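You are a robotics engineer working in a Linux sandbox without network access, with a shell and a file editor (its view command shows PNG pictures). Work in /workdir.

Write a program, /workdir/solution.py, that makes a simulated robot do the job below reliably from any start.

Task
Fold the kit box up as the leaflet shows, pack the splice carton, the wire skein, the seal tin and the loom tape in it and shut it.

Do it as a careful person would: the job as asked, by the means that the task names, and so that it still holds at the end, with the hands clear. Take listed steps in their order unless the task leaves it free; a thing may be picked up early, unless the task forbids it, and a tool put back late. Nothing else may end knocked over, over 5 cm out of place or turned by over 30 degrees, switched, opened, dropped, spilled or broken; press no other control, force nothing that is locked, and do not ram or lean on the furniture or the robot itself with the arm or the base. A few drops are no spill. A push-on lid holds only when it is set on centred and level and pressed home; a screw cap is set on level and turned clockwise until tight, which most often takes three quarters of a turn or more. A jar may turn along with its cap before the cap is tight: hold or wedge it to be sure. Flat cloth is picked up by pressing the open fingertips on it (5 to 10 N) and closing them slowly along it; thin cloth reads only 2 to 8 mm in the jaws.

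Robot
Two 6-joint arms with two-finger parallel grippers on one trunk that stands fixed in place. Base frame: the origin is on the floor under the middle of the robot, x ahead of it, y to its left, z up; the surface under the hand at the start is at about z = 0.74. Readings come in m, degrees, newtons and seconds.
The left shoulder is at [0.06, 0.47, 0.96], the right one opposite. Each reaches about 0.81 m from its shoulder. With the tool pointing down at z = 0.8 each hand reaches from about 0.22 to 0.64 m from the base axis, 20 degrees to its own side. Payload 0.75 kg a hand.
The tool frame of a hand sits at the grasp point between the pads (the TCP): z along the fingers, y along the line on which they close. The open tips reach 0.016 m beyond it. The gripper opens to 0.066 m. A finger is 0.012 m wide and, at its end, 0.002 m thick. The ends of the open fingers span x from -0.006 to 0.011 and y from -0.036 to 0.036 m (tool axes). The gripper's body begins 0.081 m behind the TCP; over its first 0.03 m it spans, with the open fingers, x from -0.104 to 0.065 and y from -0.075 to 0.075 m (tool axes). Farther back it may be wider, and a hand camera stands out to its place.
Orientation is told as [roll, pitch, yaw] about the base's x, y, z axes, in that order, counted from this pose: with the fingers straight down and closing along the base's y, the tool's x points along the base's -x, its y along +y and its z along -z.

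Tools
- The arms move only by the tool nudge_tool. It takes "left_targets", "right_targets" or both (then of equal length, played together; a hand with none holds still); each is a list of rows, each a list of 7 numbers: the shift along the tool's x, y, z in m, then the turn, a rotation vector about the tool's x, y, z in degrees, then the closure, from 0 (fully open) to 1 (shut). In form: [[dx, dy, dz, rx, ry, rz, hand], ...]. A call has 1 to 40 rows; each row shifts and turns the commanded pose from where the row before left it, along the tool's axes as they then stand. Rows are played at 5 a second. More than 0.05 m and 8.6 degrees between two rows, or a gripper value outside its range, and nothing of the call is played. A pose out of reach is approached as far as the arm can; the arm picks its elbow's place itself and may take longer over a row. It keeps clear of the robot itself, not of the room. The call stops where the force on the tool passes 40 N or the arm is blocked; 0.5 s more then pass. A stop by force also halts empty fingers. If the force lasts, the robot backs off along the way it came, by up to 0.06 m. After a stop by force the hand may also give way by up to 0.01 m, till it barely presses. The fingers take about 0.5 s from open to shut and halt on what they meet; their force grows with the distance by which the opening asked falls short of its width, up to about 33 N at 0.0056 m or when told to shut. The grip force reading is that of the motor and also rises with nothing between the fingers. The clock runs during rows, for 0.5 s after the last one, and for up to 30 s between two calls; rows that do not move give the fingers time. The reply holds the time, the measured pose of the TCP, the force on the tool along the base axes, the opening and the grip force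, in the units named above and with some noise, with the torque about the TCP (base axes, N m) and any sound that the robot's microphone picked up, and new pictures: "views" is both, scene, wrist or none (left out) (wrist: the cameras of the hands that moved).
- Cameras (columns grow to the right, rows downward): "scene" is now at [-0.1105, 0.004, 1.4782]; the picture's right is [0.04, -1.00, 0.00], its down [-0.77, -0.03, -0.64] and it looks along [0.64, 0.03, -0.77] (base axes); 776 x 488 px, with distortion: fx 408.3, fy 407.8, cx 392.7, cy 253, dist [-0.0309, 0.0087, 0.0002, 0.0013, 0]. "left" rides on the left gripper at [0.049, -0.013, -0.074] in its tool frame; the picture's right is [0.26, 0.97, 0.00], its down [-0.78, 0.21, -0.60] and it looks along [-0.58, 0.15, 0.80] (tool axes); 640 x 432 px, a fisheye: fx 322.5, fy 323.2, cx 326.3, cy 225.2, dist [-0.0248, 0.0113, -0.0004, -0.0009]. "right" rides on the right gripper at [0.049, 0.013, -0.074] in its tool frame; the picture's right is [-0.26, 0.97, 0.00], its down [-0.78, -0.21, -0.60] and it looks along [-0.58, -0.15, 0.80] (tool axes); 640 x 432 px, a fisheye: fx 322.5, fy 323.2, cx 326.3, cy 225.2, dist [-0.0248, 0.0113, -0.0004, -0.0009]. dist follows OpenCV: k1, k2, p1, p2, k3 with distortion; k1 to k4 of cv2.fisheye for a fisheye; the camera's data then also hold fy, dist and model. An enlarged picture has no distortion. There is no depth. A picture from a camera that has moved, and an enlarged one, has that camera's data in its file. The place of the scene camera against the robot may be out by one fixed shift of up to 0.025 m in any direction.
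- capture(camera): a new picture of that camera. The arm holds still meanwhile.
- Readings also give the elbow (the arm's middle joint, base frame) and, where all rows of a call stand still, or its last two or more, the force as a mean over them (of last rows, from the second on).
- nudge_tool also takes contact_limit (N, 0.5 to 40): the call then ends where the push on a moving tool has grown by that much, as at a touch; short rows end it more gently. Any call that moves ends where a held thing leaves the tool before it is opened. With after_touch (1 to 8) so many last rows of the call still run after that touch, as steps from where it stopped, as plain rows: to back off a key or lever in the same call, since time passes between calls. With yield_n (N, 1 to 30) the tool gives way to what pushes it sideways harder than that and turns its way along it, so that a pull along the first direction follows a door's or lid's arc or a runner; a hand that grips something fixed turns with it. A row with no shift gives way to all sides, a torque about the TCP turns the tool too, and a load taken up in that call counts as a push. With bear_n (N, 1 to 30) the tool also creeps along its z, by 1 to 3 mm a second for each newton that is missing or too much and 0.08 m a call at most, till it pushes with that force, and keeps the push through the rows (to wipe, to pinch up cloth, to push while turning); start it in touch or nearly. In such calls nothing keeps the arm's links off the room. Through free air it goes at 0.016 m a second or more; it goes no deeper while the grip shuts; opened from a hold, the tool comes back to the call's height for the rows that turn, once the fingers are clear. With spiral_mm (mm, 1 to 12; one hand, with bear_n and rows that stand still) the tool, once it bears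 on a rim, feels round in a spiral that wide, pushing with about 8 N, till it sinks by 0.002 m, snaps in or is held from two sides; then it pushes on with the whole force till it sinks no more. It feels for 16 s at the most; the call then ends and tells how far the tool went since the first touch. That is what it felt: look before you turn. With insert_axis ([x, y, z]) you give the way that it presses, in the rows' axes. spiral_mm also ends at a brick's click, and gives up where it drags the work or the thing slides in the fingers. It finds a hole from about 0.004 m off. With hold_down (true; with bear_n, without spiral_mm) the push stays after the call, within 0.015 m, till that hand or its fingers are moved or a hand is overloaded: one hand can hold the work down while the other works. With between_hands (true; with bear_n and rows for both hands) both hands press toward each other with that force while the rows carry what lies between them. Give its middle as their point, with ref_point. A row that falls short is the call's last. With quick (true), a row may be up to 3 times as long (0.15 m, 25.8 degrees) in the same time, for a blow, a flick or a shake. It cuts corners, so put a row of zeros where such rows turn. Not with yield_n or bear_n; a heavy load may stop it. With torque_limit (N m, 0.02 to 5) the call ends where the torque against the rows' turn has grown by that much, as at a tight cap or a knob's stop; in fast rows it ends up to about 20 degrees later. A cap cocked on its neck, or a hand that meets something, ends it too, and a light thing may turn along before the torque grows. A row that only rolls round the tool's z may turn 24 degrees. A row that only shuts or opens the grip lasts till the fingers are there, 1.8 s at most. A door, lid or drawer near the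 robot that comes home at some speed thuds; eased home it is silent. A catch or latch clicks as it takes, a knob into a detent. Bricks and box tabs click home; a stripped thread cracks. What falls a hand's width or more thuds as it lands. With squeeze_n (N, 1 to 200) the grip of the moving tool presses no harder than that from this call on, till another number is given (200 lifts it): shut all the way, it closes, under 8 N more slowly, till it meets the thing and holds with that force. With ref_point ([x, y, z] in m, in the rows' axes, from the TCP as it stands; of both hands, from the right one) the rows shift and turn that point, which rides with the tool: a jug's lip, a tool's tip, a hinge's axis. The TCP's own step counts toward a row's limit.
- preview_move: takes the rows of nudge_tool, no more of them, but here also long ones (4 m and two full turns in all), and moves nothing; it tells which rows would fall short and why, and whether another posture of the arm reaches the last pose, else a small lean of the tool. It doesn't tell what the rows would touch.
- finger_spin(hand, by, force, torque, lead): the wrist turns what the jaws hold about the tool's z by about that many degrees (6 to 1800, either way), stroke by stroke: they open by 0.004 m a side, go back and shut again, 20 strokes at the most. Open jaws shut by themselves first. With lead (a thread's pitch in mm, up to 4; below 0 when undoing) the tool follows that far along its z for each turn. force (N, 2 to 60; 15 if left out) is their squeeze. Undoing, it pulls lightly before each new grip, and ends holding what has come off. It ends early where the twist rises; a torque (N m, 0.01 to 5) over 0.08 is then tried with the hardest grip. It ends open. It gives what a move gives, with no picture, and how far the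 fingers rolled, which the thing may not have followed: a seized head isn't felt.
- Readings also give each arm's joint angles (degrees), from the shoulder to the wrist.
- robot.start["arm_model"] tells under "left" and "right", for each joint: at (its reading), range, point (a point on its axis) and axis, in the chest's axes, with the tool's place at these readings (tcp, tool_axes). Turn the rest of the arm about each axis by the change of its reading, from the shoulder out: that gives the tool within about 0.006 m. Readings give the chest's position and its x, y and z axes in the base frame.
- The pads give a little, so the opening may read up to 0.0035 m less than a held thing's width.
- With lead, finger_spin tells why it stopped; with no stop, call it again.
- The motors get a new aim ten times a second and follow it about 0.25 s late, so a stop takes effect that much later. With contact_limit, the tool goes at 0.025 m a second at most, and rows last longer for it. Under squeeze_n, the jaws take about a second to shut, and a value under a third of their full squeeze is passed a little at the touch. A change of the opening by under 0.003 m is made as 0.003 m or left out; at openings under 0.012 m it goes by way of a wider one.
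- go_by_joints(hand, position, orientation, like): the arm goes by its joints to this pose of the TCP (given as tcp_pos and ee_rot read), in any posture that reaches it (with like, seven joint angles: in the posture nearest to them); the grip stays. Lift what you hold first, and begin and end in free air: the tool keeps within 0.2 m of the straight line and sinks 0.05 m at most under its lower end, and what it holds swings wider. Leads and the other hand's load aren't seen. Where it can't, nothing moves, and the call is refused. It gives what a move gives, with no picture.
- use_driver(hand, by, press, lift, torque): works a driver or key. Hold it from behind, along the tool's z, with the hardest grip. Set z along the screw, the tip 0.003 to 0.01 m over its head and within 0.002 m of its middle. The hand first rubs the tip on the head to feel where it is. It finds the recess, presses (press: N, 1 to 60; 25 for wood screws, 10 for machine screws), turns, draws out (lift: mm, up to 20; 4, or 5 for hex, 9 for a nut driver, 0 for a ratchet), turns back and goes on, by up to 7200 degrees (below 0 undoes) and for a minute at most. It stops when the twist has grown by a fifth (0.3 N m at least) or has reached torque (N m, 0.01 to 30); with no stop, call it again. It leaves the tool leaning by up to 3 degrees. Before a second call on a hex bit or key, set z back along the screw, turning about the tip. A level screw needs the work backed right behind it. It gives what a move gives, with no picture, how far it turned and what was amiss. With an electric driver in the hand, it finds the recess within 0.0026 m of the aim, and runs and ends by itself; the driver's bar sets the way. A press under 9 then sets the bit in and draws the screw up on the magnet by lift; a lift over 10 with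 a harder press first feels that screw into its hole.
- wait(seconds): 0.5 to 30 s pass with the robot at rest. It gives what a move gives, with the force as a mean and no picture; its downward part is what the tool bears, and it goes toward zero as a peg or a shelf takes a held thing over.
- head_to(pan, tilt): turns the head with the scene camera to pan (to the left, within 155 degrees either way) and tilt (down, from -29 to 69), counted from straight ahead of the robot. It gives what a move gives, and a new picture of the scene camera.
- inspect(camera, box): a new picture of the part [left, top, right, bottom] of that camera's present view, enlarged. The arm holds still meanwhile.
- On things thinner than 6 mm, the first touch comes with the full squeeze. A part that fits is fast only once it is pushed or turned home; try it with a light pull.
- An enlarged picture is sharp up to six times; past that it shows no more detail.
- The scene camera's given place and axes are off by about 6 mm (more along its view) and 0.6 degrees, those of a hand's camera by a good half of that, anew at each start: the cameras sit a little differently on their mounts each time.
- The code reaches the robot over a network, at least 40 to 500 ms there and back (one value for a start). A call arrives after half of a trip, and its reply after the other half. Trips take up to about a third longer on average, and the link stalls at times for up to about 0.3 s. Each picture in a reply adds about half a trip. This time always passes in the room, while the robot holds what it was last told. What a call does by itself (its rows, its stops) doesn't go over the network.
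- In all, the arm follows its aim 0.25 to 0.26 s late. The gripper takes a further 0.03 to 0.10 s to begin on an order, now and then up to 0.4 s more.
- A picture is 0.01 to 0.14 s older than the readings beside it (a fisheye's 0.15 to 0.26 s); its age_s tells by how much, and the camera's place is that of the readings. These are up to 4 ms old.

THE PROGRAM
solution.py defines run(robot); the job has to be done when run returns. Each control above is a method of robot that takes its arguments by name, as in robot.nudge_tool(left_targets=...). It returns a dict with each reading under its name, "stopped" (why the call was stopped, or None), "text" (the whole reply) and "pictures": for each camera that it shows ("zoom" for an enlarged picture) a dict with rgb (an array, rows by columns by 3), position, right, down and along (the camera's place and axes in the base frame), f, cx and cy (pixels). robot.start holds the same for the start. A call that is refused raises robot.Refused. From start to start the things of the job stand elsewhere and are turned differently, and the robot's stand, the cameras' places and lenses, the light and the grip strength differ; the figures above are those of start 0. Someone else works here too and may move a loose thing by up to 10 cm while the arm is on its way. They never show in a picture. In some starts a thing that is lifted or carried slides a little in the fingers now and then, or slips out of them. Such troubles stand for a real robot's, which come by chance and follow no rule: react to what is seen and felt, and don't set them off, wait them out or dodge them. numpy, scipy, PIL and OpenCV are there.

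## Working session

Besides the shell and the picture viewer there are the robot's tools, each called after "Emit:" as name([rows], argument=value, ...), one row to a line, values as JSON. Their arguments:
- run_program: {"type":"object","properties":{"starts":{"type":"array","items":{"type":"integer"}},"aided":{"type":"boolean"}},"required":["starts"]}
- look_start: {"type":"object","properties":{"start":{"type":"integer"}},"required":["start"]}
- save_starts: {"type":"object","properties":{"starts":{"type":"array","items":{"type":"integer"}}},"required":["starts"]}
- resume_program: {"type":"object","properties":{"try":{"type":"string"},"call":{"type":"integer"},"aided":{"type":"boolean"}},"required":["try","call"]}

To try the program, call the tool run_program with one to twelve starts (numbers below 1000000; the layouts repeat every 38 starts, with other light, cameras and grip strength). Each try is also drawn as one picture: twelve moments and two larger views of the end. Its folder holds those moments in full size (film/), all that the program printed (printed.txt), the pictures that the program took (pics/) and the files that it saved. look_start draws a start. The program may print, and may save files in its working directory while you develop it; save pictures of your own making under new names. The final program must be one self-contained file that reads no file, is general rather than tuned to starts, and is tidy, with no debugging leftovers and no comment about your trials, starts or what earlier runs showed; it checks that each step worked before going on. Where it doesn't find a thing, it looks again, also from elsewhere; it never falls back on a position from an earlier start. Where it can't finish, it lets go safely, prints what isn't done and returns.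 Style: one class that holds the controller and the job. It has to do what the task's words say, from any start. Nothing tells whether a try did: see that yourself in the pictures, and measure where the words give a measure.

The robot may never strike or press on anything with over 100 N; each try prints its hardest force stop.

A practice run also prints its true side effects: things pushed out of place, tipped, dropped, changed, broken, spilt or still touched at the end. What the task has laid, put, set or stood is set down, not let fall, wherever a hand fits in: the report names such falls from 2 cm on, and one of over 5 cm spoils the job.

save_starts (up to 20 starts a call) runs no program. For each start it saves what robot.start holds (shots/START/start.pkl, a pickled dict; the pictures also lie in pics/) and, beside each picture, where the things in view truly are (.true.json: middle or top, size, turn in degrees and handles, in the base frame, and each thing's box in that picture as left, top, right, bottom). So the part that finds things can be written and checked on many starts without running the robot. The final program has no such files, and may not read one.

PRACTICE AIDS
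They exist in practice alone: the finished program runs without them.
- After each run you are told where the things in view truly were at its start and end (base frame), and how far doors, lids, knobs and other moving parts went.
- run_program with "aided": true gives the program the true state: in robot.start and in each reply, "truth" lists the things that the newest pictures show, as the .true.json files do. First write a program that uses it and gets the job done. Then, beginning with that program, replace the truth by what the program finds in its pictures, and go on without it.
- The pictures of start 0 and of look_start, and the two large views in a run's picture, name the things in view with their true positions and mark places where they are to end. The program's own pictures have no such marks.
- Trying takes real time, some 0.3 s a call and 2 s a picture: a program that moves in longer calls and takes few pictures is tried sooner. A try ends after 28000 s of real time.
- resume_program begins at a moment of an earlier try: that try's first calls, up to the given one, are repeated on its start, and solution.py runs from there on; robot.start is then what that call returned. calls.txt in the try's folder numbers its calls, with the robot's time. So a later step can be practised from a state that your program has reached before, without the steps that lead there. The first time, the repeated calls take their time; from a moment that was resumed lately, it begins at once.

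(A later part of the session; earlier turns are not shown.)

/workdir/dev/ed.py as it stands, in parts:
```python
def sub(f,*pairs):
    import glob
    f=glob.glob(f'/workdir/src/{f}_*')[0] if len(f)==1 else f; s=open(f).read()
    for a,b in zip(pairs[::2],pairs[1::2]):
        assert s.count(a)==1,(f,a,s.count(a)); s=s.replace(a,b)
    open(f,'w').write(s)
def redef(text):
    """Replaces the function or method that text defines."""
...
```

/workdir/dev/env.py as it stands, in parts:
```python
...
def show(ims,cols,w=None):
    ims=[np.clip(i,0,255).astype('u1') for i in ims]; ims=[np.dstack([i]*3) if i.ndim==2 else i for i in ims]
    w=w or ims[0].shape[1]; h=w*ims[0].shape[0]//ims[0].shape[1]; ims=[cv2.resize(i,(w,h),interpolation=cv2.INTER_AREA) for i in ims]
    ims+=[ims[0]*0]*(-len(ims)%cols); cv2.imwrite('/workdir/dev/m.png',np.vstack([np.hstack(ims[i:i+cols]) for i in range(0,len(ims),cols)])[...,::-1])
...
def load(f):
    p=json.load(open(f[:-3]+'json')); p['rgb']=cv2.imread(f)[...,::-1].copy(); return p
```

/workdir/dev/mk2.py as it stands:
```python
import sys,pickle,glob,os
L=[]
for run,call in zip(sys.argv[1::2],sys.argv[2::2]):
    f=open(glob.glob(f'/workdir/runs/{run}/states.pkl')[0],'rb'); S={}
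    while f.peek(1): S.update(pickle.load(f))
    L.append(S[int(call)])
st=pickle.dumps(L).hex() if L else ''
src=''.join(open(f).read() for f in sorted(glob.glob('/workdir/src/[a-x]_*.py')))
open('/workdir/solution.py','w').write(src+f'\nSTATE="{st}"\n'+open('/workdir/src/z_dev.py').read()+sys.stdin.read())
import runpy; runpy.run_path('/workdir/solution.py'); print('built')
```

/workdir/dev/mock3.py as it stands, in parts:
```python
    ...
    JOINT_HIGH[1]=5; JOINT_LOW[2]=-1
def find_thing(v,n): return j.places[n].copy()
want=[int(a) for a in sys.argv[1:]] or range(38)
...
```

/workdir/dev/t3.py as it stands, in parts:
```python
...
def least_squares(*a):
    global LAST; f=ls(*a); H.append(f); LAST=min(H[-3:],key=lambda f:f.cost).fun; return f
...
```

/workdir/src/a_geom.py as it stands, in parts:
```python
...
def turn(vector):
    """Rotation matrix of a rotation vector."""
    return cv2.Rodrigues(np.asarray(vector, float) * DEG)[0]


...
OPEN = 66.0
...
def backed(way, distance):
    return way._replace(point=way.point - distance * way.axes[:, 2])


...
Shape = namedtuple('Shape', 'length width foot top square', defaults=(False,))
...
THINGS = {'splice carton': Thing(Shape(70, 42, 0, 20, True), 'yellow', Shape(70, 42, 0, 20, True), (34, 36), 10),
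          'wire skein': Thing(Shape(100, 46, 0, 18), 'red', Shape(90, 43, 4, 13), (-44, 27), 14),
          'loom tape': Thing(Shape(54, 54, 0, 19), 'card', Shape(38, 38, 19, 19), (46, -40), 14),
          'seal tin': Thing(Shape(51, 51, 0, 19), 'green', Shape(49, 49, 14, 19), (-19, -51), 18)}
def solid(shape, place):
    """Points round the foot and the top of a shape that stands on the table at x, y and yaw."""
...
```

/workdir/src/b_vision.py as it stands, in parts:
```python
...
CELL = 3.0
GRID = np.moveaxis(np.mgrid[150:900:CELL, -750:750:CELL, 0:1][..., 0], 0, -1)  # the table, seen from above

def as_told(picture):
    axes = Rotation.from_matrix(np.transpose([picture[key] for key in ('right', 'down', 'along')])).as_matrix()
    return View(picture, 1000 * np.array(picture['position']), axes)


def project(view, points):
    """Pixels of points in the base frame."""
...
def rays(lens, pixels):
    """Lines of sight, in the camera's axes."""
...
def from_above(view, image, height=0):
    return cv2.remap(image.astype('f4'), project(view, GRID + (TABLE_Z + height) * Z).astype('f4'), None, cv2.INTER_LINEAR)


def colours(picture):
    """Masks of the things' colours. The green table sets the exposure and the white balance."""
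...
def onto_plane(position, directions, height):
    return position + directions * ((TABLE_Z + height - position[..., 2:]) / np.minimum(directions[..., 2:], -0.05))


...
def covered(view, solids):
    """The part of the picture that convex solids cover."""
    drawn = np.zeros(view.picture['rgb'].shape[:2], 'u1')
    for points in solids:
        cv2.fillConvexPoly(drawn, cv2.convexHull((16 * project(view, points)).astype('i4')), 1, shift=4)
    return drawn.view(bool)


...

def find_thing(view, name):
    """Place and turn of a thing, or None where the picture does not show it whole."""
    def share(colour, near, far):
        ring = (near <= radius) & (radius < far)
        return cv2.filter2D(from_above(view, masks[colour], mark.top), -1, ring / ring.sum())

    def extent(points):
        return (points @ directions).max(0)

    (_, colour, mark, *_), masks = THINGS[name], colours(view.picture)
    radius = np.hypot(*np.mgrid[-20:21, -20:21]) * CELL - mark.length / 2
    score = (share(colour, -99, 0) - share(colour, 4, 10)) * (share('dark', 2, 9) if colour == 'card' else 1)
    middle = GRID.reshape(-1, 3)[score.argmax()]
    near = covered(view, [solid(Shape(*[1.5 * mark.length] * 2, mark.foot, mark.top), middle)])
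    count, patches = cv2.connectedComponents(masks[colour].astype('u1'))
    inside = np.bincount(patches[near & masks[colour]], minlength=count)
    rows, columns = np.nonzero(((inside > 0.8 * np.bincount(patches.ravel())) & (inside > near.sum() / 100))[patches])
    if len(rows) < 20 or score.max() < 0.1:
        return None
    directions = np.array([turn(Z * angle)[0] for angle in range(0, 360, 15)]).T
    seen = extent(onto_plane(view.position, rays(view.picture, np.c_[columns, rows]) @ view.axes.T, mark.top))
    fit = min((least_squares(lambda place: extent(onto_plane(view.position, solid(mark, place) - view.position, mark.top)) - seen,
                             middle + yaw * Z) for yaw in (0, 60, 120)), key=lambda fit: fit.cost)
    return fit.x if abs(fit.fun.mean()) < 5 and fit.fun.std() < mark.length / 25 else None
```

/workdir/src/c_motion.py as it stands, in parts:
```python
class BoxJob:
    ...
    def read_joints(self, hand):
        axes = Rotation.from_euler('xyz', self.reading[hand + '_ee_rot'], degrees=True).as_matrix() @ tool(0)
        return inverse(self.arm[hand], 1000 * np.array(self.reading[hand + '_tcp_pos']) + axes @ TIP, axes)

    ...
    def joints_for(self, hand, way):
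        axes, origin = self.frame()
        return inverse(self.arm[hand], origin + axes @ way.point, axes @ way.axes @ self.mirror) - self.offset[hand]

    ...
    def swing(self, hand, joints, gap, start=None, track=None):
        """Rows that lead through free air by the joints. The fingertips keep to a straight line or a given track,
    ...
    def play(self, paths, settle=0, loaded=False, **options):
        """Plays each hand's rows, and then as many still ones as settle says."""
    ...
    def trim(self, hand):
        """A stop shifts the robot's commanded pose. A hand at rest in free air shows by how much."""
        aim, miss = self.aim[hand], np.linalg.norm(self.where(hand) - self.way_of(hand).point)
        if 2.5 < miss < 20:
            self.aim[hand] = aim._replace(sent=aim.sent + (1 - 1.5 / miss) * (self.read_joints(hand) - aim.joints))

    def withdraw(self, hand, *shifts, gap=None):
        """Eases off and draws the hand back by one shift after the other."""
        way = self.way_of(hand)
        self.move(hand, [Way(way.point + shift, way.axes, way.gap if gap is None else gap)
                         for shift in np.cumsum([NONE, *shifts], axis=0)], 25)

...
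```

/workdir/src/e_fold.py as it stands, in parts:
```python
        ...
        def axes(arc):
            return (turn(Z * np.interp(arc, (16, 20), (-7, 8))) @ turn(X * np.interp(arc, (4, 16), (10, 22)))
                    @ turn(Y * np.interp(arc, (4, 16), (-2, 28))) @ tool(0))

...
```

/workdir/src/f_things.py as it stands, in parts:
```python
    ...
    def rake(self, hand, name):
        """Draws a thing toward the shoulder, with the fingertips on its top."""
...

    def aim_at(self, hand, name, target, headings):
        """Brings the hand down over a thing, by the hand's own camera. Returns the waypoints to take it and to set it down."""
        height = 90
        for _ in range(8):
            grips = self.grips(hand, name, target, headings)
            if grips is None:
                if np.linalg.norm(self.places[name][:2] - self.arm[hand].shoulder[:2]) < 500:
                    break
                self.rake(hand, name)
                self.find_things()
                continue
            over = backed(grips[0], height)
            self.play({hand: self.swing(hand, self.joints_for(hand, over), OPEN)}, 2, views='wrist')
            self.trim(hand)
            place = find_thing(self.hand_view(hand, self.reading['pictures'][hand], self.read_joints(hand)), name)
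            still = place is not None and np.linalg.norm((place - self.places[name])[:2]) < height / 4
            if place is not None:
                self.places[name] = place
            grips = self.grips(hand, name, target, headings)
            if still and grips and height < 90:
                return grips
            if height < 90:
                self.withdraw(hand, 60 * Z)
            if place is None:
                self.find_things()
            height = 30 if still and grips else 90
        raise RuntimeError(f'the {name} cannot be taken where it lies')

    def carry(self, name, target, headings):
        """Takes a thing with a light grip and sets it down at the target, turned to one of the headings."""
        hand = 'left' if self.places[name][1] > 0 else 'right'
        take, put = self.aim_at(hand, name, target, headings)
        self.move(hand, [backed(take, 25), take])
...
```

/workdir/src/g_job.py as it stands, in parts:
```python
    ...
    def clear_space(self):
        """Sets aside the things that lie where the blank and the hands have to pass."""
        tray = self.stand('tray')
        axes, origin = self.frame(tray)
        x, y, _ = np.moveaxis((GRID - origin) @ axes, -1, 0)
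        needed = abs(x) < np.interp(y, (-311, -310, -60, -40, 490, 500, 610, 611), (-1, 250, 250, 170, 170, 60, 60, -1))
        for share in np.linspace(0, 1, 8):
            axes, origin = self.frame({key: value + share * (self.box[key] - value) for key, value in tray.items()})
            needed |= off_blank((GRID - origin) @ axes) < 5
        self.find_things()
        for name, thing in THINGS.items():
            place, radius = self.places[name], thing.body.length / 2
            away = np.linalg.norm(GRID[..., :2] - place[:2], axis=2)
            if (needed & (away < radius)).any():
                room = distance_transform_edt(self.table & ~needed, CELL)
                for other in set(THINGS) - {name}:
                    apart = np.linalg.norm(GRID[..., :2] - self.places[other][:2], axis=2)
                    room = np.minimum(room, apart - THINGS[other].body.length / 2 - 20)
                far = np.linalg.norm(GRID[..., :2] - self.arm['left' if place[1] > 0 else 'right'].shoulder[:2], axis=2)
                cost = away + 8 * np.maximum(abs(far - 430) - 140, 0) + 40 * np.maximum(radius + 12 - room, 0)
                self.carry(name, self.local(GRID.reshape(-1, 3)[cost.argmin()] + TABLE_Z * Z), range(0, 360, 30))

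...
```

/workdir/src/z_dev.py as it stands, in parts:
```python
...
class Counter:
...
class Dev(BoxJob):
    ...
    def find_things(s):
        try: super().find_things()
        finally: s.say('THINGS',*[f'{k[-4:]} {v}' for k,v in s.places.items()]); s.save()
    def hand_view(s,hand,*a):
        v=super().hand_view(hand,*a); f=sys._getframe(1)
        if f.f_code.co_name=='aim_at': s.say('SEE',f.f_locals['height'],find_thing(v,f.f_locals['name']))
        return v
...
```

Emit:
run_program(starts=[44,46], aided=true)

```text
start 44: the program ran to its end; ended at 187 s after 151 calls; force stops 0; side effects: none; picture: runs/103_start44/film.png
truly, at the start (base frame, m): kit box middle [0.506, 0.01, 0.741], turned -12.0 degrees; splice carton middle [0.519, -0.403, 0.75], turned -83.0 degrees; kit box inside top [0.507, 0.011, 0.743], turned -12.0 degrees; wire skein middle [0.414, 0.435, 0.749], turned 155.0 degrees; seal tin middle [0.506, -0.29, 0.749], turned 58.0 degrees; loom tape middle [0.426, -0.368, 0.749], turned -85.0 degrees; kit box left side middle [0.394, 0.034, 0.741], turned to 0.0 degrees (shut 90.0, open 0.0); kit box left back ear middle [0.42, 0.152, 0.741], turned to 0.0 degrees (shut 90.0, open 0.0); kit box left front ear middle [0.367, -0.085, 0.741], turned to -0.0 degrees (shut 90.0, open 0.0); kit box back wall middle [0.532, 0.128, 0.741], turned to -0.0 degrees (shut 90.0, open 0.0); kit box front wall middle [0.481, -0.108, 0.741], turned to -0.0 degrees (shut 90.0, open 0.0); kit box left lid wing middle [0.455, 0.266, 0.741], turned to 0.0 degrees (shut 90.0, open 0.0); kit box wall top middle [0.475, -0.135, 0.741], turned to -0.0 degrees (shut 90.0, open 0.0); kit box inner wall middle [0.469, -0.161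, 0.741], turned to 0.0 degrees (shut 90.0, open 0.0); kit box lid middle [0.557, 0.24, 0.741], turned to 0.0 degrees (shut 90.0, open 0.0); kit box right side middle [0.619, -0.015, 0.741], turned to 0.0 degrees (shut 90.0, open 0.0)
truly, at the end (base frame, m): kit box middle [0.506, 0.01, 0.741], turned -12.0 degrees; splice carton middle [0.519, -0.403, 0.75], turned -83.0 degrees; kit box inside top [0.507, 0.011, 0.743], turned -12.0 degrees; wire skein middle [0.662, 0.439, 0.749], turned 167.0 degrees; seal tin middle [0.506, -0.29, 0.749], turned 58.0 degrees; loom tape middle [0.426, -0.368, 0.749], turned -85.0 degrees; kit box left lid wing middle [0.455, 0.266, 0.741], turned to 0.0 degrees (shut 90.0, open 0.0); kit box lid flap middle [0.581, 0.349, 0.741], turned to 0.0 degrees (shut 90.0, open 0.0); kit box lid middle [0.557, 0.24, 0.741], turned to 0.0 degrees (shut 90.0, open 0.0); kit box inner wall middle [0.469, -0.161, 0.741], turned to 0.0 degrees (shut 90.0, open 0.0); kit box left back ear middle [0.42, 0.152, 0.741], turned to 0.0 degrees (shut 90.0, open 0.0); kit box wall top middle [0.475, -0.135, 0.741], turned to -0.0 degrees (shut 90.0, open 0.0); kit box front wall middle [0.481, -0.108, 0.741], turned to -0.0 degrees (shut 90.0, open 0.0); kit box right lid wing middle [0.661, 0.221, 0.741], turned to 0.0 degrees (shut 90.0, open 0.0); kit box back wall middle [0.532, 0.128, 0.741], turned to -0.0 degrees (shut 90.0, open 0.0); kit box right front ear middle [0.593, -0.135, 0.741], turned to -0.0 degrees (shut 90.0, open 0.0)
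truly, parts that move: kit box left side turns from 90 (shut) to 0 (open) degrees: 0 at the start, 0 to 0 on the way, 0 at the end; kit box left back ear turns from 90 (shut) to 0 (open) degrees: 0 at the start, 0 to 0 on the way, 0 at the end; kit box left front ear turns from 90 (shut) to 0 (open) degrees: -0 at the start, -0 to -0 on the way, -0 at the end; kit box back wall turns from 90 (shut) to 0 (open) degrees: -0 at the start, -0 to -0 on the way, -0 at the end; kit box front wall turns from 90 (shut) to 0 (open) degrees: -0 at the start, -0 to -0 on the way, -0 at the end; kit box left lid wing turns from 90 (shut) to 0 (open) degrees: 0 at the start, 0 to 0 on the way, 0 at the end; kit box wall top turns from 90 (shut) to 0 (open) degrees: -0 at the start, -0 to -0 on the way, -0 at the end; kit box inner wall turns from 90 (shut) to 0 (open) degrees: 0 at the start, 0 to 0 on the way, 0 at the end
Trouble in making room: the loom tape cannot be taken where it lies.
Trouble in making room: the loom tape cannot be taken where it lies.
Trouble in making room: the loom tape cannot be taken where it lies.
Trouble in making room: the loom tape cannot be taken where it lies.
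Not done: making room, raising the far side, raising the near side, turning the back ears in, rolling the front wall over its ears, folding the lid, packing the things, shutting the box.

start 46: the program ran to its end; ended at 973 s after 411 calls; force stops 0; side effects: none; picture: runs/103_start46/film.png
truly, at the start (base frame, m): kit box middle [0.501, -0.039, 0.741], turned 1.0 degrees; splice carton middle [0.649, -0.238, 0.75], turned 176.0 degrees; kit box inside top [0.501, -0.037, 0.743], turned 1.0 degrees; wire skein middle [0.597, 0.382, 0.749], turned -158.0 degrees; seal tin middle [0.538, -0.469, 0.749], turned 56.0 degrees; loom tape middle [0.491, -0.348, 0.749], turned -8.0 degrees; kit box inner wall middle [0.504, -0.214, 0.741], turned to 0.0 degrees (shut 90.0, open 0.0); kit box wall top middle [0.504, -0.187, 0.741], turned to -0.0 degrees (shut 90.0, open 0.0); kit box left back ear middle [0.384, 0.08, 0.741], turned to 0.0 degrees (shut 90.0, open 0.0); kit box left front ear middle [0.388, -0.163, 0.741], turned to -0.0 degrees (shut 90.0, open 0.0); kit box front wall middle [0.503, -0.159, 0.741], turned to -0.0 degrees (shut 90.0, open 0.0); kit box left side middle [0.385, -0.041, 0.741], turned to 0.0 degrees (shut 90.0, open 0.0); kit box left lid wing middle [0.391, 0.199, 0.741], turned to 0.0 degrees (shut 90.0, open 0.0); kit box right front ear middle [0.619, -0.159, 0.741], turned to -0.0 degrees (shut 90.0, open 0.0); kit box back wall middle [0.499, 0.082, 0.741], turned to -0.0 degrees (shut 90.0, open 0.0); kit box lid middle [0.497, 0.198, 0.741], turned to 0.0 degrees (shut 90.0, open 0.0)
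truly, at the end (base frame, m): kit box middle [0.413, -0.021, 0.741], turned -1.0 degrees; kit box inside top [0.413, -0.019, 0.743], turned -1.0 degrees; wire skein middle [0.373, 0.014, 0.752], turned -91.0 degrees; seal tin middle [0.391, -0.066, 0.752], turned 138.0 degrees; loom tape middle [0.457, -0.057, 0.752], turned 53.0 degrees; kit box wall top middle [0.411, -0.115, 0.79], turned to 88.5 degrees (shut 90.0, open 0.0); kit box front wall middle [0.411, -0.118, 0.766], turned to 89.4 degrees (shut 90.0, open 0.0); kit box inner wall middle [0.412, -0.111, 0.766], turned to 90.6 degrees (shut 90.0, open 0.0); kit box lid flap middle [0.412, -0.106, 0.763], turned to 85.9 degrees (shut 90.0, open 0.0); kit box left front ear middle [0.349, -0.114, 0.766], turned to 89.6 degrees (shut 90.0, open 0.0); kit box back wall middle [0.414, 0.076, 0.766], turned to 88.1 degrees (shut 90.0, open 0.0); kit box left back ear middle [0.35, 0.073, 0.766], turned to 90.0 degrees (shut 90.0, open 0.0)
truly, parts that move: kit box inner wall turns from 90 (shut) to 0 (open) degrees: 0 at the start, 0 to 110.8 on the way, 90.6 at the end; kit box wall top turns from 90 (shut) to 0 (open) degrees: -0 at the start, -0 to 97.1 on the way, 88.5 at the end; kit box left back ear turns from 90 (shut) to 0 (open) degrees: 0 at the start, -13 to 160.5 on the way, 90 at the end; kit box left front ear turns from 90 (shut) to 0 (open) degrees: -0 at the start, -15.2 to 154.3 on the way, 89.6 at the end; kit box front wall turns from 90 (shut) to 0 (open) degrees: -0 at the start, -0 to 92.4 on the way, 89.4 at the end; kit box left side turns from 90 (shut) to 0 (open) degrees: 0 at the start, 0 to 140.4 on the way, 89.3 at the end; kit box left lid wing turns from 90 (shut) to 0 (open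) degrees: 0 at the start, -0.9 to 170.6 on the way, 97 at the end; kit box right front ear turns from 90 (shut) to 0 (open) degrees: -0 at the start, -27.9 to 151.6 on the way, 89.6 at the end
The box is folded, packed and shut.
```

```bash
cd /workdir && python3 dev/sum.py 103 | cut -c1-400; grep -v "^[0-9]*   " runs/103_start44/trace.txt | cut -c1-200 | head -50; ls runs/103_start44/pics | head -80 | tr '\n' ' '
```

```text
== 103_start44
0 STEP finding the blank t=0
14 CAL edge 339.0 leaflet 684.0 {'left': array([-0.5,  0.1,  0.1,  1.7,  0.3,  0.1]), 'right': array([-0.5,  0. ,  0.1,  2. , -0.3,  0.7])} [ 15.6  12.6 -10.    0.2   0.    0.2]
14 STEP making room t=35
17 THINGS rton [ 518.1 -399.9   96.3] tape [ 425.5 -364.6 -555. ]  tin [ 504.7 -287.1 -585. ] kein [409.9 434.7 156.2]
17 DO carry wire skein
18 trim left [-0.2  0.3  0.2 -1.7 -0.5  0.8]
18 SEE 90 [409.7 436.7 -25.2]
19 SEE 30 [409.4 436.6 -25. ]
19 AIM wire skein [409.4 436.6 -25. ] [([0.414, 0.435, 0.749], 155.0)] -> [ 60.4 449.3   6. ] lean 7
22 trim left [0.2 0.  0.2 0.  0.5 0.3]
26 DO carry loom tape
27 SEE 90 [ 426.3 -365.7 -562.5]
28 SEE 30 None
33 THINGS rton [ 518.3 -399.8   96.3] tape [ 425.5 -364.6 -555. ]  tin [ 504.8 -287.1 -585. ] kein [656.7 439.  -10.7]
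34 SEE 90 [ 426.2 -365.6 -487.5]
35 SEE 30 None
40 THINGS rton [ 518.2 -399.9   96.5] tape [ 425.5 -364.5 -555. ]  tin [ 504.8 -287.  -465. ] kein [656.8 438.9 -10.8]
41 trim right [ 0.2  0.2 -0.4  0.1  0.   0.3]
41 SEE 90 [ 426.4 -365.5 -487.5]
42 SEE 30 None
47 THINGS rton [ 518.3 -399.8   96.3] tape [ 425.5 -364.5 -510. ]  tin [ 504.8 -287.  -525. ] kein [656.8 439.  -10.8]
48 SEE 90 [ 426.2 -365.7 -562.5]
49 SEE 30 None
54 THINGS rton [ 518.2 -399.8   96.2] tape [ 425.5 -364.5 -510. ]  tin [ 504.8 -287.   705. ] kein [656.8 438.9 -10.8]
54 TROUBLE the loom tape cannot be taken where it lies
55 PIC | 
55 STEP making room t=88
58 THINGS rton [ 518.2 -399.8   96.1] tape [ 425.5 -364.5 -450. ]  tin [ 504.8 -287.1 -585. ] kein [656.7 439.  -10.8]
58 DO carry loom tape
59 SEE 90 [ 426.2 -365.5 -562.5]
60 SEE 30 None
65 THINGS rton [ 518.2 -399.8   96.2] tape [ 425.5 -364.5 -510. ]  tin [ 504.8 -287.1 -585. ] kein [656.7 439.  -10.7]
66 SEE 90 [ 426.2 -365.6 -562.5]
67 SEE 30 None
72 THINGS rton [ 518.2 -399.8   96.3] tape [ 425.5 -364.5 -450. ]  tin [ 504.8 -287.  -525. ] kein [656.7 439.  -10.7]
73 SEE 90 [ 426.3 -365.7 -562.5]
74 SEE 30 None
79 THINGS rton [ 518.2 -399.9   96.5] tape [ 425.5 -364.6 -450. ]  tin [ 504.8 -287.   585. ] kein [656.8 439.  -10.8]
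80 SEE 90 [ 426.4 -365.8 -472.5]
81 SEE 30 None
86 THINGS rton [ 518.3 -399.8   96.2] tape [ 425.5 -364.6 -555. ]  tin [ 504.8 -287.  -570. ] kein [656.7 439.  -10.7]
86 TROUBLE the loom tape cannot be taken where it lies
87 PIC | 
87 STEP making room t=121
90 THINGS rton [ 518.2 -399.9   96.5] tape [ 425.5 -364.6 -510. ]  tin [ 504.8 -287.1 -570. ] kein [656.7 439.  -10.7]
90 DO carry loom tape
91 SEE 90 [ 426.2 -365.6 -487.5]
92 SEE 30 None
97 THINGS rton [ 518.3 -399.8   96.2] tape [ 425.5 -364.6 -555. ]  tin [ 504.7 -287.1 -585. ] kein [656.7 439.  -10.7]
98 SEE 90 [ 426.3 -365.6  712.5]
000_left.json 000_left.png 000_right.json 000_right.png 000_scene.json 000_scene.png 002_scene.json 002_scene.png 003_zoom.json 003_zoom.png 004_left.json 004_left.png 004_right.json 004_right.png 005_left.json 005_left.png 005_right.json 005_right.png 007_left.json 007_left.png 007_right.json 007_right.png 008_left.json 008_left.png 008_right.json 008_right.png 010_left.json 010_left.png 010_right.json 010_right.png 011_left.json 011_left.png 011_right.json 011_right.png 012_left.json 012_left.png 012_right.json 012_right.png 014_left.json 014_left.png 014_right.json 014_right.png 015_left.json 015_left.png 015_right.json 015_right.png 017_left.json 017_left.png 017_right.json 017_right.png 020_zoom.json 020_zoom.png 021_zoom.json 021_zoom.png 022_zoom.json 022_zoom.png 023_left.json 023_left.png 025_left.json 025_left.png 035_right.json 035_right.png 037_right.json 037_right.png 041_zoom.json 041_zoom.png 042_zoom.json 042_zoom.png 043_zoom.json 043_zoom.png 044_right.json 044_right.png 045_right.json 045_right.png 049_zoom.json 049_zoom.png 050_zoom.json 050_zoom.png 051_zoom.json 051_zoom.png Traceback (most recent call last):
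  File "/workdir/dev/sum.py", line 5, in <module>
    print('  again:',{k:v for k,v in c.items() if v>(2 if k.startswith('carry') else 1)},'slides',sum('centre_' in l for l in L),'maxwrong',max(float(l.split()[2]) for l in L if ' LOOK ' in l))
                                                                                                                                            ~~~^^^^^^^^^^^^^^^^^^^^^^^^^^^^^^^^^^^^^^^^^^^^^^^^^
ValueError: max() iterable argument is empty
```

```bash
cd /workdir && sed -i "s/for l in L if ' LOOK ' in l))/for l in L+['0 LOOK 0'] if ' LOOK ' in l))/" dev/sum.py && cat > /tmp/t.py <<'E'
exec(open('/workdir/dev/env.py').read())
ims=[]
for n in ('035','037'):
    p=load(f'/workdir/runs/103_start44/pics/{n}_right.png'); m=colours(p)
    ims+=[p['rgb'],np.dstack([m['card'],m['table'],m['dark']])*255]
show(ims,2)
E
python3 /tmp/t.py
```

```text
(no output)
```

View /workdir/dev/m.png

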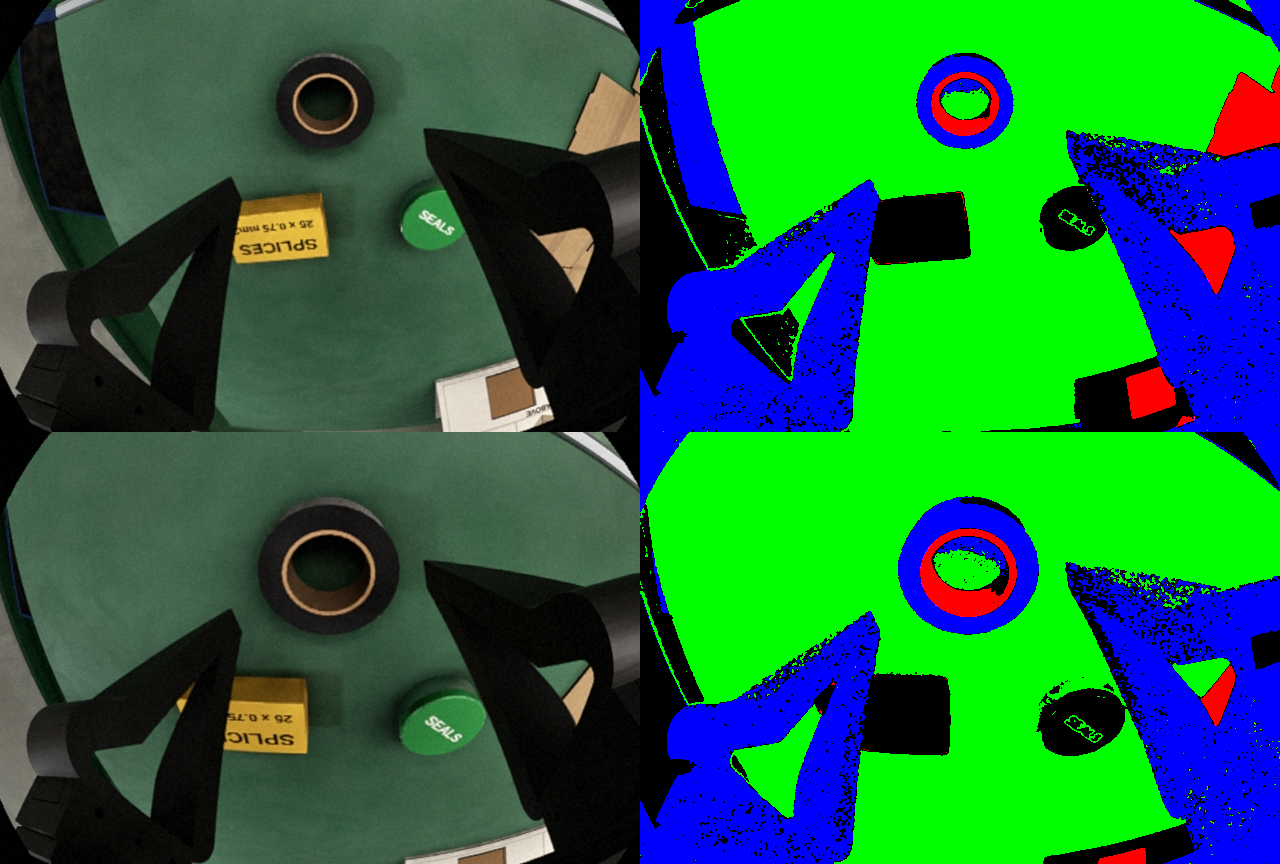

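```bash
cd /workdir && cat > /tmp/t.py <<'E'
exec(open('/workdir/dev/env.py').read())
for n in ('035','037'):
    p=load(f'/workdir/runs/103_start44/pics/{n}_right.png'); masks=colours(p); view=as_told(p); mark=THINGS['loom tape'].mark; colour='card'
    def share(colour, near, far):
        ring = (near <= radius) & (radius < far)
        return cv2.filter2D(from_above(view, masks[colour], mark.top), -1, ring / ring.sum())
    radius = np.hypot(*np.mgrid[-20:21, -20:21]) * CELL - mark.length / 2
    score = (share(colour, -99, 0) - share(colour, 4, 10)) * (share('dark', 2, 9) if colour == 'card' else 1)
    for i in range(3):
        m=GRID.reshape(-1,3)[score.argmax()]; print(n,score.max(),m,project(view,m+759*Z)); score[np.linalg.norm(GRID-m,axis=2)<40]=0
    print(find_thing(view,'loom tape'))
E
python3 /tmp/t.py
```

```text
035 0.27620047 [ 543. -123.    0.] [578.11 270.57]
035 0.27461392 [ 426. -369.    0.] [324.02 106.7 ]
035 0.26869512 [ 510. -165.    0.] [564.51 242.79]
None
037 0.38736778 [ 456. -207.    0.] [581.55 262.63]
037 0.2663483 [ 423. -369.    0.] [322.04 141.46]
037 0.0013808034 [ 549. -417.    0.] [209.98 324.52]
None
```

```bash
cd /workdir && cat dev/ed.py && cat > /tmp/e.py <<'E'
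import sys; sys.path.insert(0,'/workdir/dev')
s=open('/workdir/src/b_vision.py').read()
i=s.index('def find_thing')
s=s[:i]+'''def fit_mark(view, mask, mark, middle):
    """Place and turn of a shape near middle whose outline is that of the mask, or None."""
    def extent(sights):
        return (onto_plane(view.position, sights, mark.top) @ directions).max(0)

    near = covered(view, [solid(Shape(*[1.5 * mark.length] * 2, mark.foot, mark.top), middle)])
    count, patches = cv2.connectedComponents(mask.astype('u1'))
    inside = np.bincount(patches[near & mask], minlength=count)
    rows, columns = np.nonzero(((inside > 0.8 * np.bincount(patches.ravel())) & (inside > near.sum() / 100))[patches])
    if len(rows) < 20:
        return None
    directions = np.array([turn(Z * angle)[0] for angle in range(0, 360, 15)]).T
    seen = extent(rays(view.picture, np.c_[columns, rows]) @ view.axes.T)
    fit = min((least_squares(lambda place: extent(solid(mark, place) - view.position) - seen, middle + yaw * Z)
               for yaw in (0, 60, 120)), key=lambda fit: fit.cost)
    return fit.x if abs(fit.fun.mean()) < 5 and fit.fun.std() < mark.length / 25 else None


def find_thing(view, name, expected=None):
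    """Place and turn of a thing, or None where the picture does not show it whole."""
    def share(colour, near, far):
        ring = (near <= radius) & (radius < far)
        return cv2.filter2D(from_above(view, masks[colour], mark.top), -1, ring / ring.sum())

    (_, colour, mark, *_), masks = THINGS[name], colours(view.picture)
    radius = np.hypot(*np.mgrid[-20:21, -20:21]) * CELL - mark.length / 2
    score = (share(colour, -99, 0) - share(colour, 4, 10)) * (share('dark', 2, 9) if colour == 'card' else 1)
    if expected is not None:
        score *= distances(expected) < 120
    for _ in range(4):
        middle = GRID.reshape(-1, 3)[score.argmax()]
        place = fit_mark(view, masks[colour], mark, middle) if score.max() > 0.1 else None
        if place is not None:
            return place
        score *= distances(middle) > 40
    return None
'''
s=s.replace('''def as_told(picture):''','''def distances(place):
    """How far each cell of the table lies from a place."""
    return np.linalg.norm(GRID[..., :2] - place[:2], axis=2)


def as_told(picture):''')
open('/workdir/src/b_vision.py','w').write(s)
from ed import *
sub('g',"away = np.linalg.norm(GRID[..., :2] - place[:2], axis=2)","away = distances(place)",
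"""                    apart = np.linalg.norm(GRID[..., :2] - self.places[other][:2], axis=2)
                    room = np.minimum(room, apart - THINGS[other].body.length / 2 - 20)""","""                    room = np.minimum(room, distances(self.places[other]) - THINGS[other].body.length / 2 - 20)""",
"far = np.linalg.norm(GRID[..., :2] - self.arm['left' if place[1] > 0 else 'right'].shoulder[:2], axis=2)","far = distances(self.arm['left' if place[1] > 0 else 'right'].shoulder)")
redef('''
    def aim_at(self, hand, name, target, headings):
        """Brings the hand down over a thing by the hand's own camera, which looks from other heights after a miss.
        Returns the waypoints to take the thing and to set it down."""
        misses, close = 0, False
        for _ in range(9):
            grips = self.grips(hand, name, target, headings)
            if grips is None:
                if np.linalg.norm(self.places[name][:2] - self.arm[hand].shoulder[:2]) < 500:
                    break
                self.rake(hand, name)
                self.find_things()
                continue
            height = ((30, 45, 60) if close else (90, 120, 65))[misses % 3]
            self.play({hand: self.swing(hand, self.joints_for(hand, backed(grips[0], height)), OPEN)}, 2, views='wrist')
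            self.trim(hand)
            view = self.hand_view(hand, self.reading['pictures'][hand], self.read_joints(hand))
            place = find_thing(view, name, self.places[name])
            still = place is not None and np.linalg.norm((place - self.places[name])[:2]) < height / 4
            if place is not None:
                self.places[name] = place
            grips = self.grips(hand, name, target, headings)
            if close and still and grips:
                return grips
            if close:
                self.withdraw(hand, 60 * Z)
            if place is None:
                misses += 1
                self.find_things()
            close = still and grips is not None
        raise RuntimeError(f'the {name} cannot be taken where it lies')
''')
sub('z',"find_thing(v,f.f_locals['name']))","find_thing(v,f.f_locals['name'],s.places[f.f_locals['name']]))")
E
cp src/b_vision.py /tmp/b_old.py; python3 /tmp/e.py && cat > /tmp/t.py <<'E'
exec(open('/workdir/dev/env.py').read())
s=open('/tmp/b_old.py').read(); exec(s[s.index('def find_thing'):].replace('find_thing','old_find'))
import collections
c=collections.Counter()
for d in sorted(glob.glob('/workdir/runs/10[03]_*')):
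    fs=[f for f in sorted(glob.glob(d+'/pics/*_[lr]*.png')) if int(f.split('/')[-1][:3])>19][:14]
    for f in fs:
        v=as_told(load(f))
        for n in THINGS:
            a,b=old_find(v,n),find_thing(v,n)
            c[(a is None,b is None)]+=1
            if (a is None)!=(b is None) or a is not None and abs(a-b)[:2].max()>0.5: print(f[14:],n,a,b)
print(c)
E
time python3 /tmp/t.py
```

```text
def sub(f,*pairs):
    import glob
    f=glob.glob(f'/workdir/src/{f}_*')[0] if len(f)==1 else f; s=open(f).read()
    for a,b in zip(pairs[::2],pairs[1::2]):
        assert s.count(a)==1,(f,a,s.count(a)); s=s.replace(a,b)
    open(f,'w').write(s)
def redef(text):
    """Replaces the function or method that text defines."""
    import glob,re
    text=text.strip('\n')+'\n'; head=re.match(r'( *)def \w+\(',text)
    for f in sorted(glob.glob('/workdir/src/[a-x]_*')):
        s=open(f).read(); m=re.search('^'+re.escape(head[0])+r'.*\n(?:\n*'+head[1]+r' +.*\n)*',s,re.M)
        if m: open(f,'w').write(s[:m.start()]+text+s[m.end():]); return
    raise SystemExit('no '+head[0])
100_start33/pics/049_right.png loom tape None [ 372.42 -311.37 -517.5 ]
100_start33/pics/057_right.png loom tape None [ 371.83 -311.75 -397.5 ]
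100_start49/pics/025_right.png loom tape None [ 514.27 -234.23  562.5 ]
103_start44/pics/035_right.png loom tape None [ 424.63 -368.83 -502.5 ]
103_start44/pics/037_right.png loom tape None [ 423.02 -366.94 -472.5 ]
103_start44/pics/045_right.png loom tape None [ 422.77 -367.37 -472.5 ]
103_start44/pics/053_right.png loom tape None [ 423.12 -366.75 -472.5 ]
103_start44/pics/062_right.png loom tape None [ 423.   -366.61 -502.5 ]
103_start44/pics/074_right.png loom tape None [ 423.01 -366.63 -502.5 ]
103_start44/pics/083_right.png loom tape None [ 422.79 -366.87  562.5 ]
Counter({(True, True): 259, (False, False): 163, (True, False): 10})
real	1m2.631s
user	1m4.391s
sys	0m5.345s
```

```bash
cd /workdir && echo 'def run(robot): Dev(robot).go(patience=4)' | python3 dev/mk2.py && python3 dev/mock3.py 6 | tail -3
```

```text
built
Traceback (most recent call last):
  File "/workdir/dev/mock3.py", line 68, in <module>
    with contextlib.redirect_stdout(out): j.run()
                                          ~~~~~^^
  File "<string>", line 1423, in run
  File "<string>", line 1231, in clear_space
  File "/workdir/dev/mock3.py", line 34, in carry
    j.cur=n; j.between=THINGS[n].body.width-2; super().carry(n,*a); j.between=2; j.cur=None
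                                               ~~~~~~~~~~~~~^^^^^^
  File "<string>", line 1175, in carry
  File "<string>", line 1157, in aim_at
TypeError: find_thing() takes 2 positional arguments but 3 were given
```

```bash
cd /workdir && grep -n "find_thing\b" dev/mock3.py; sed -i 's/def find_thing(v,n)/def find_thing(v,n,e=None)/; s/def find_thing(view,name)/def find_thing(view,name,e=None)/; s/def find_thing(j,n)/def find_thing(j,n,e=None)/' dev/mock3.py; python3 dev/mock3.py 6 | tail -3
```

```text
63:def find_thing(v,n): return j.places[n].copy()
6 e=339 l=750 817s ok set kein [660 438]; set tape [ 423 -399]; set  tin [ 612 -398]; leave_box:item tin 2
```

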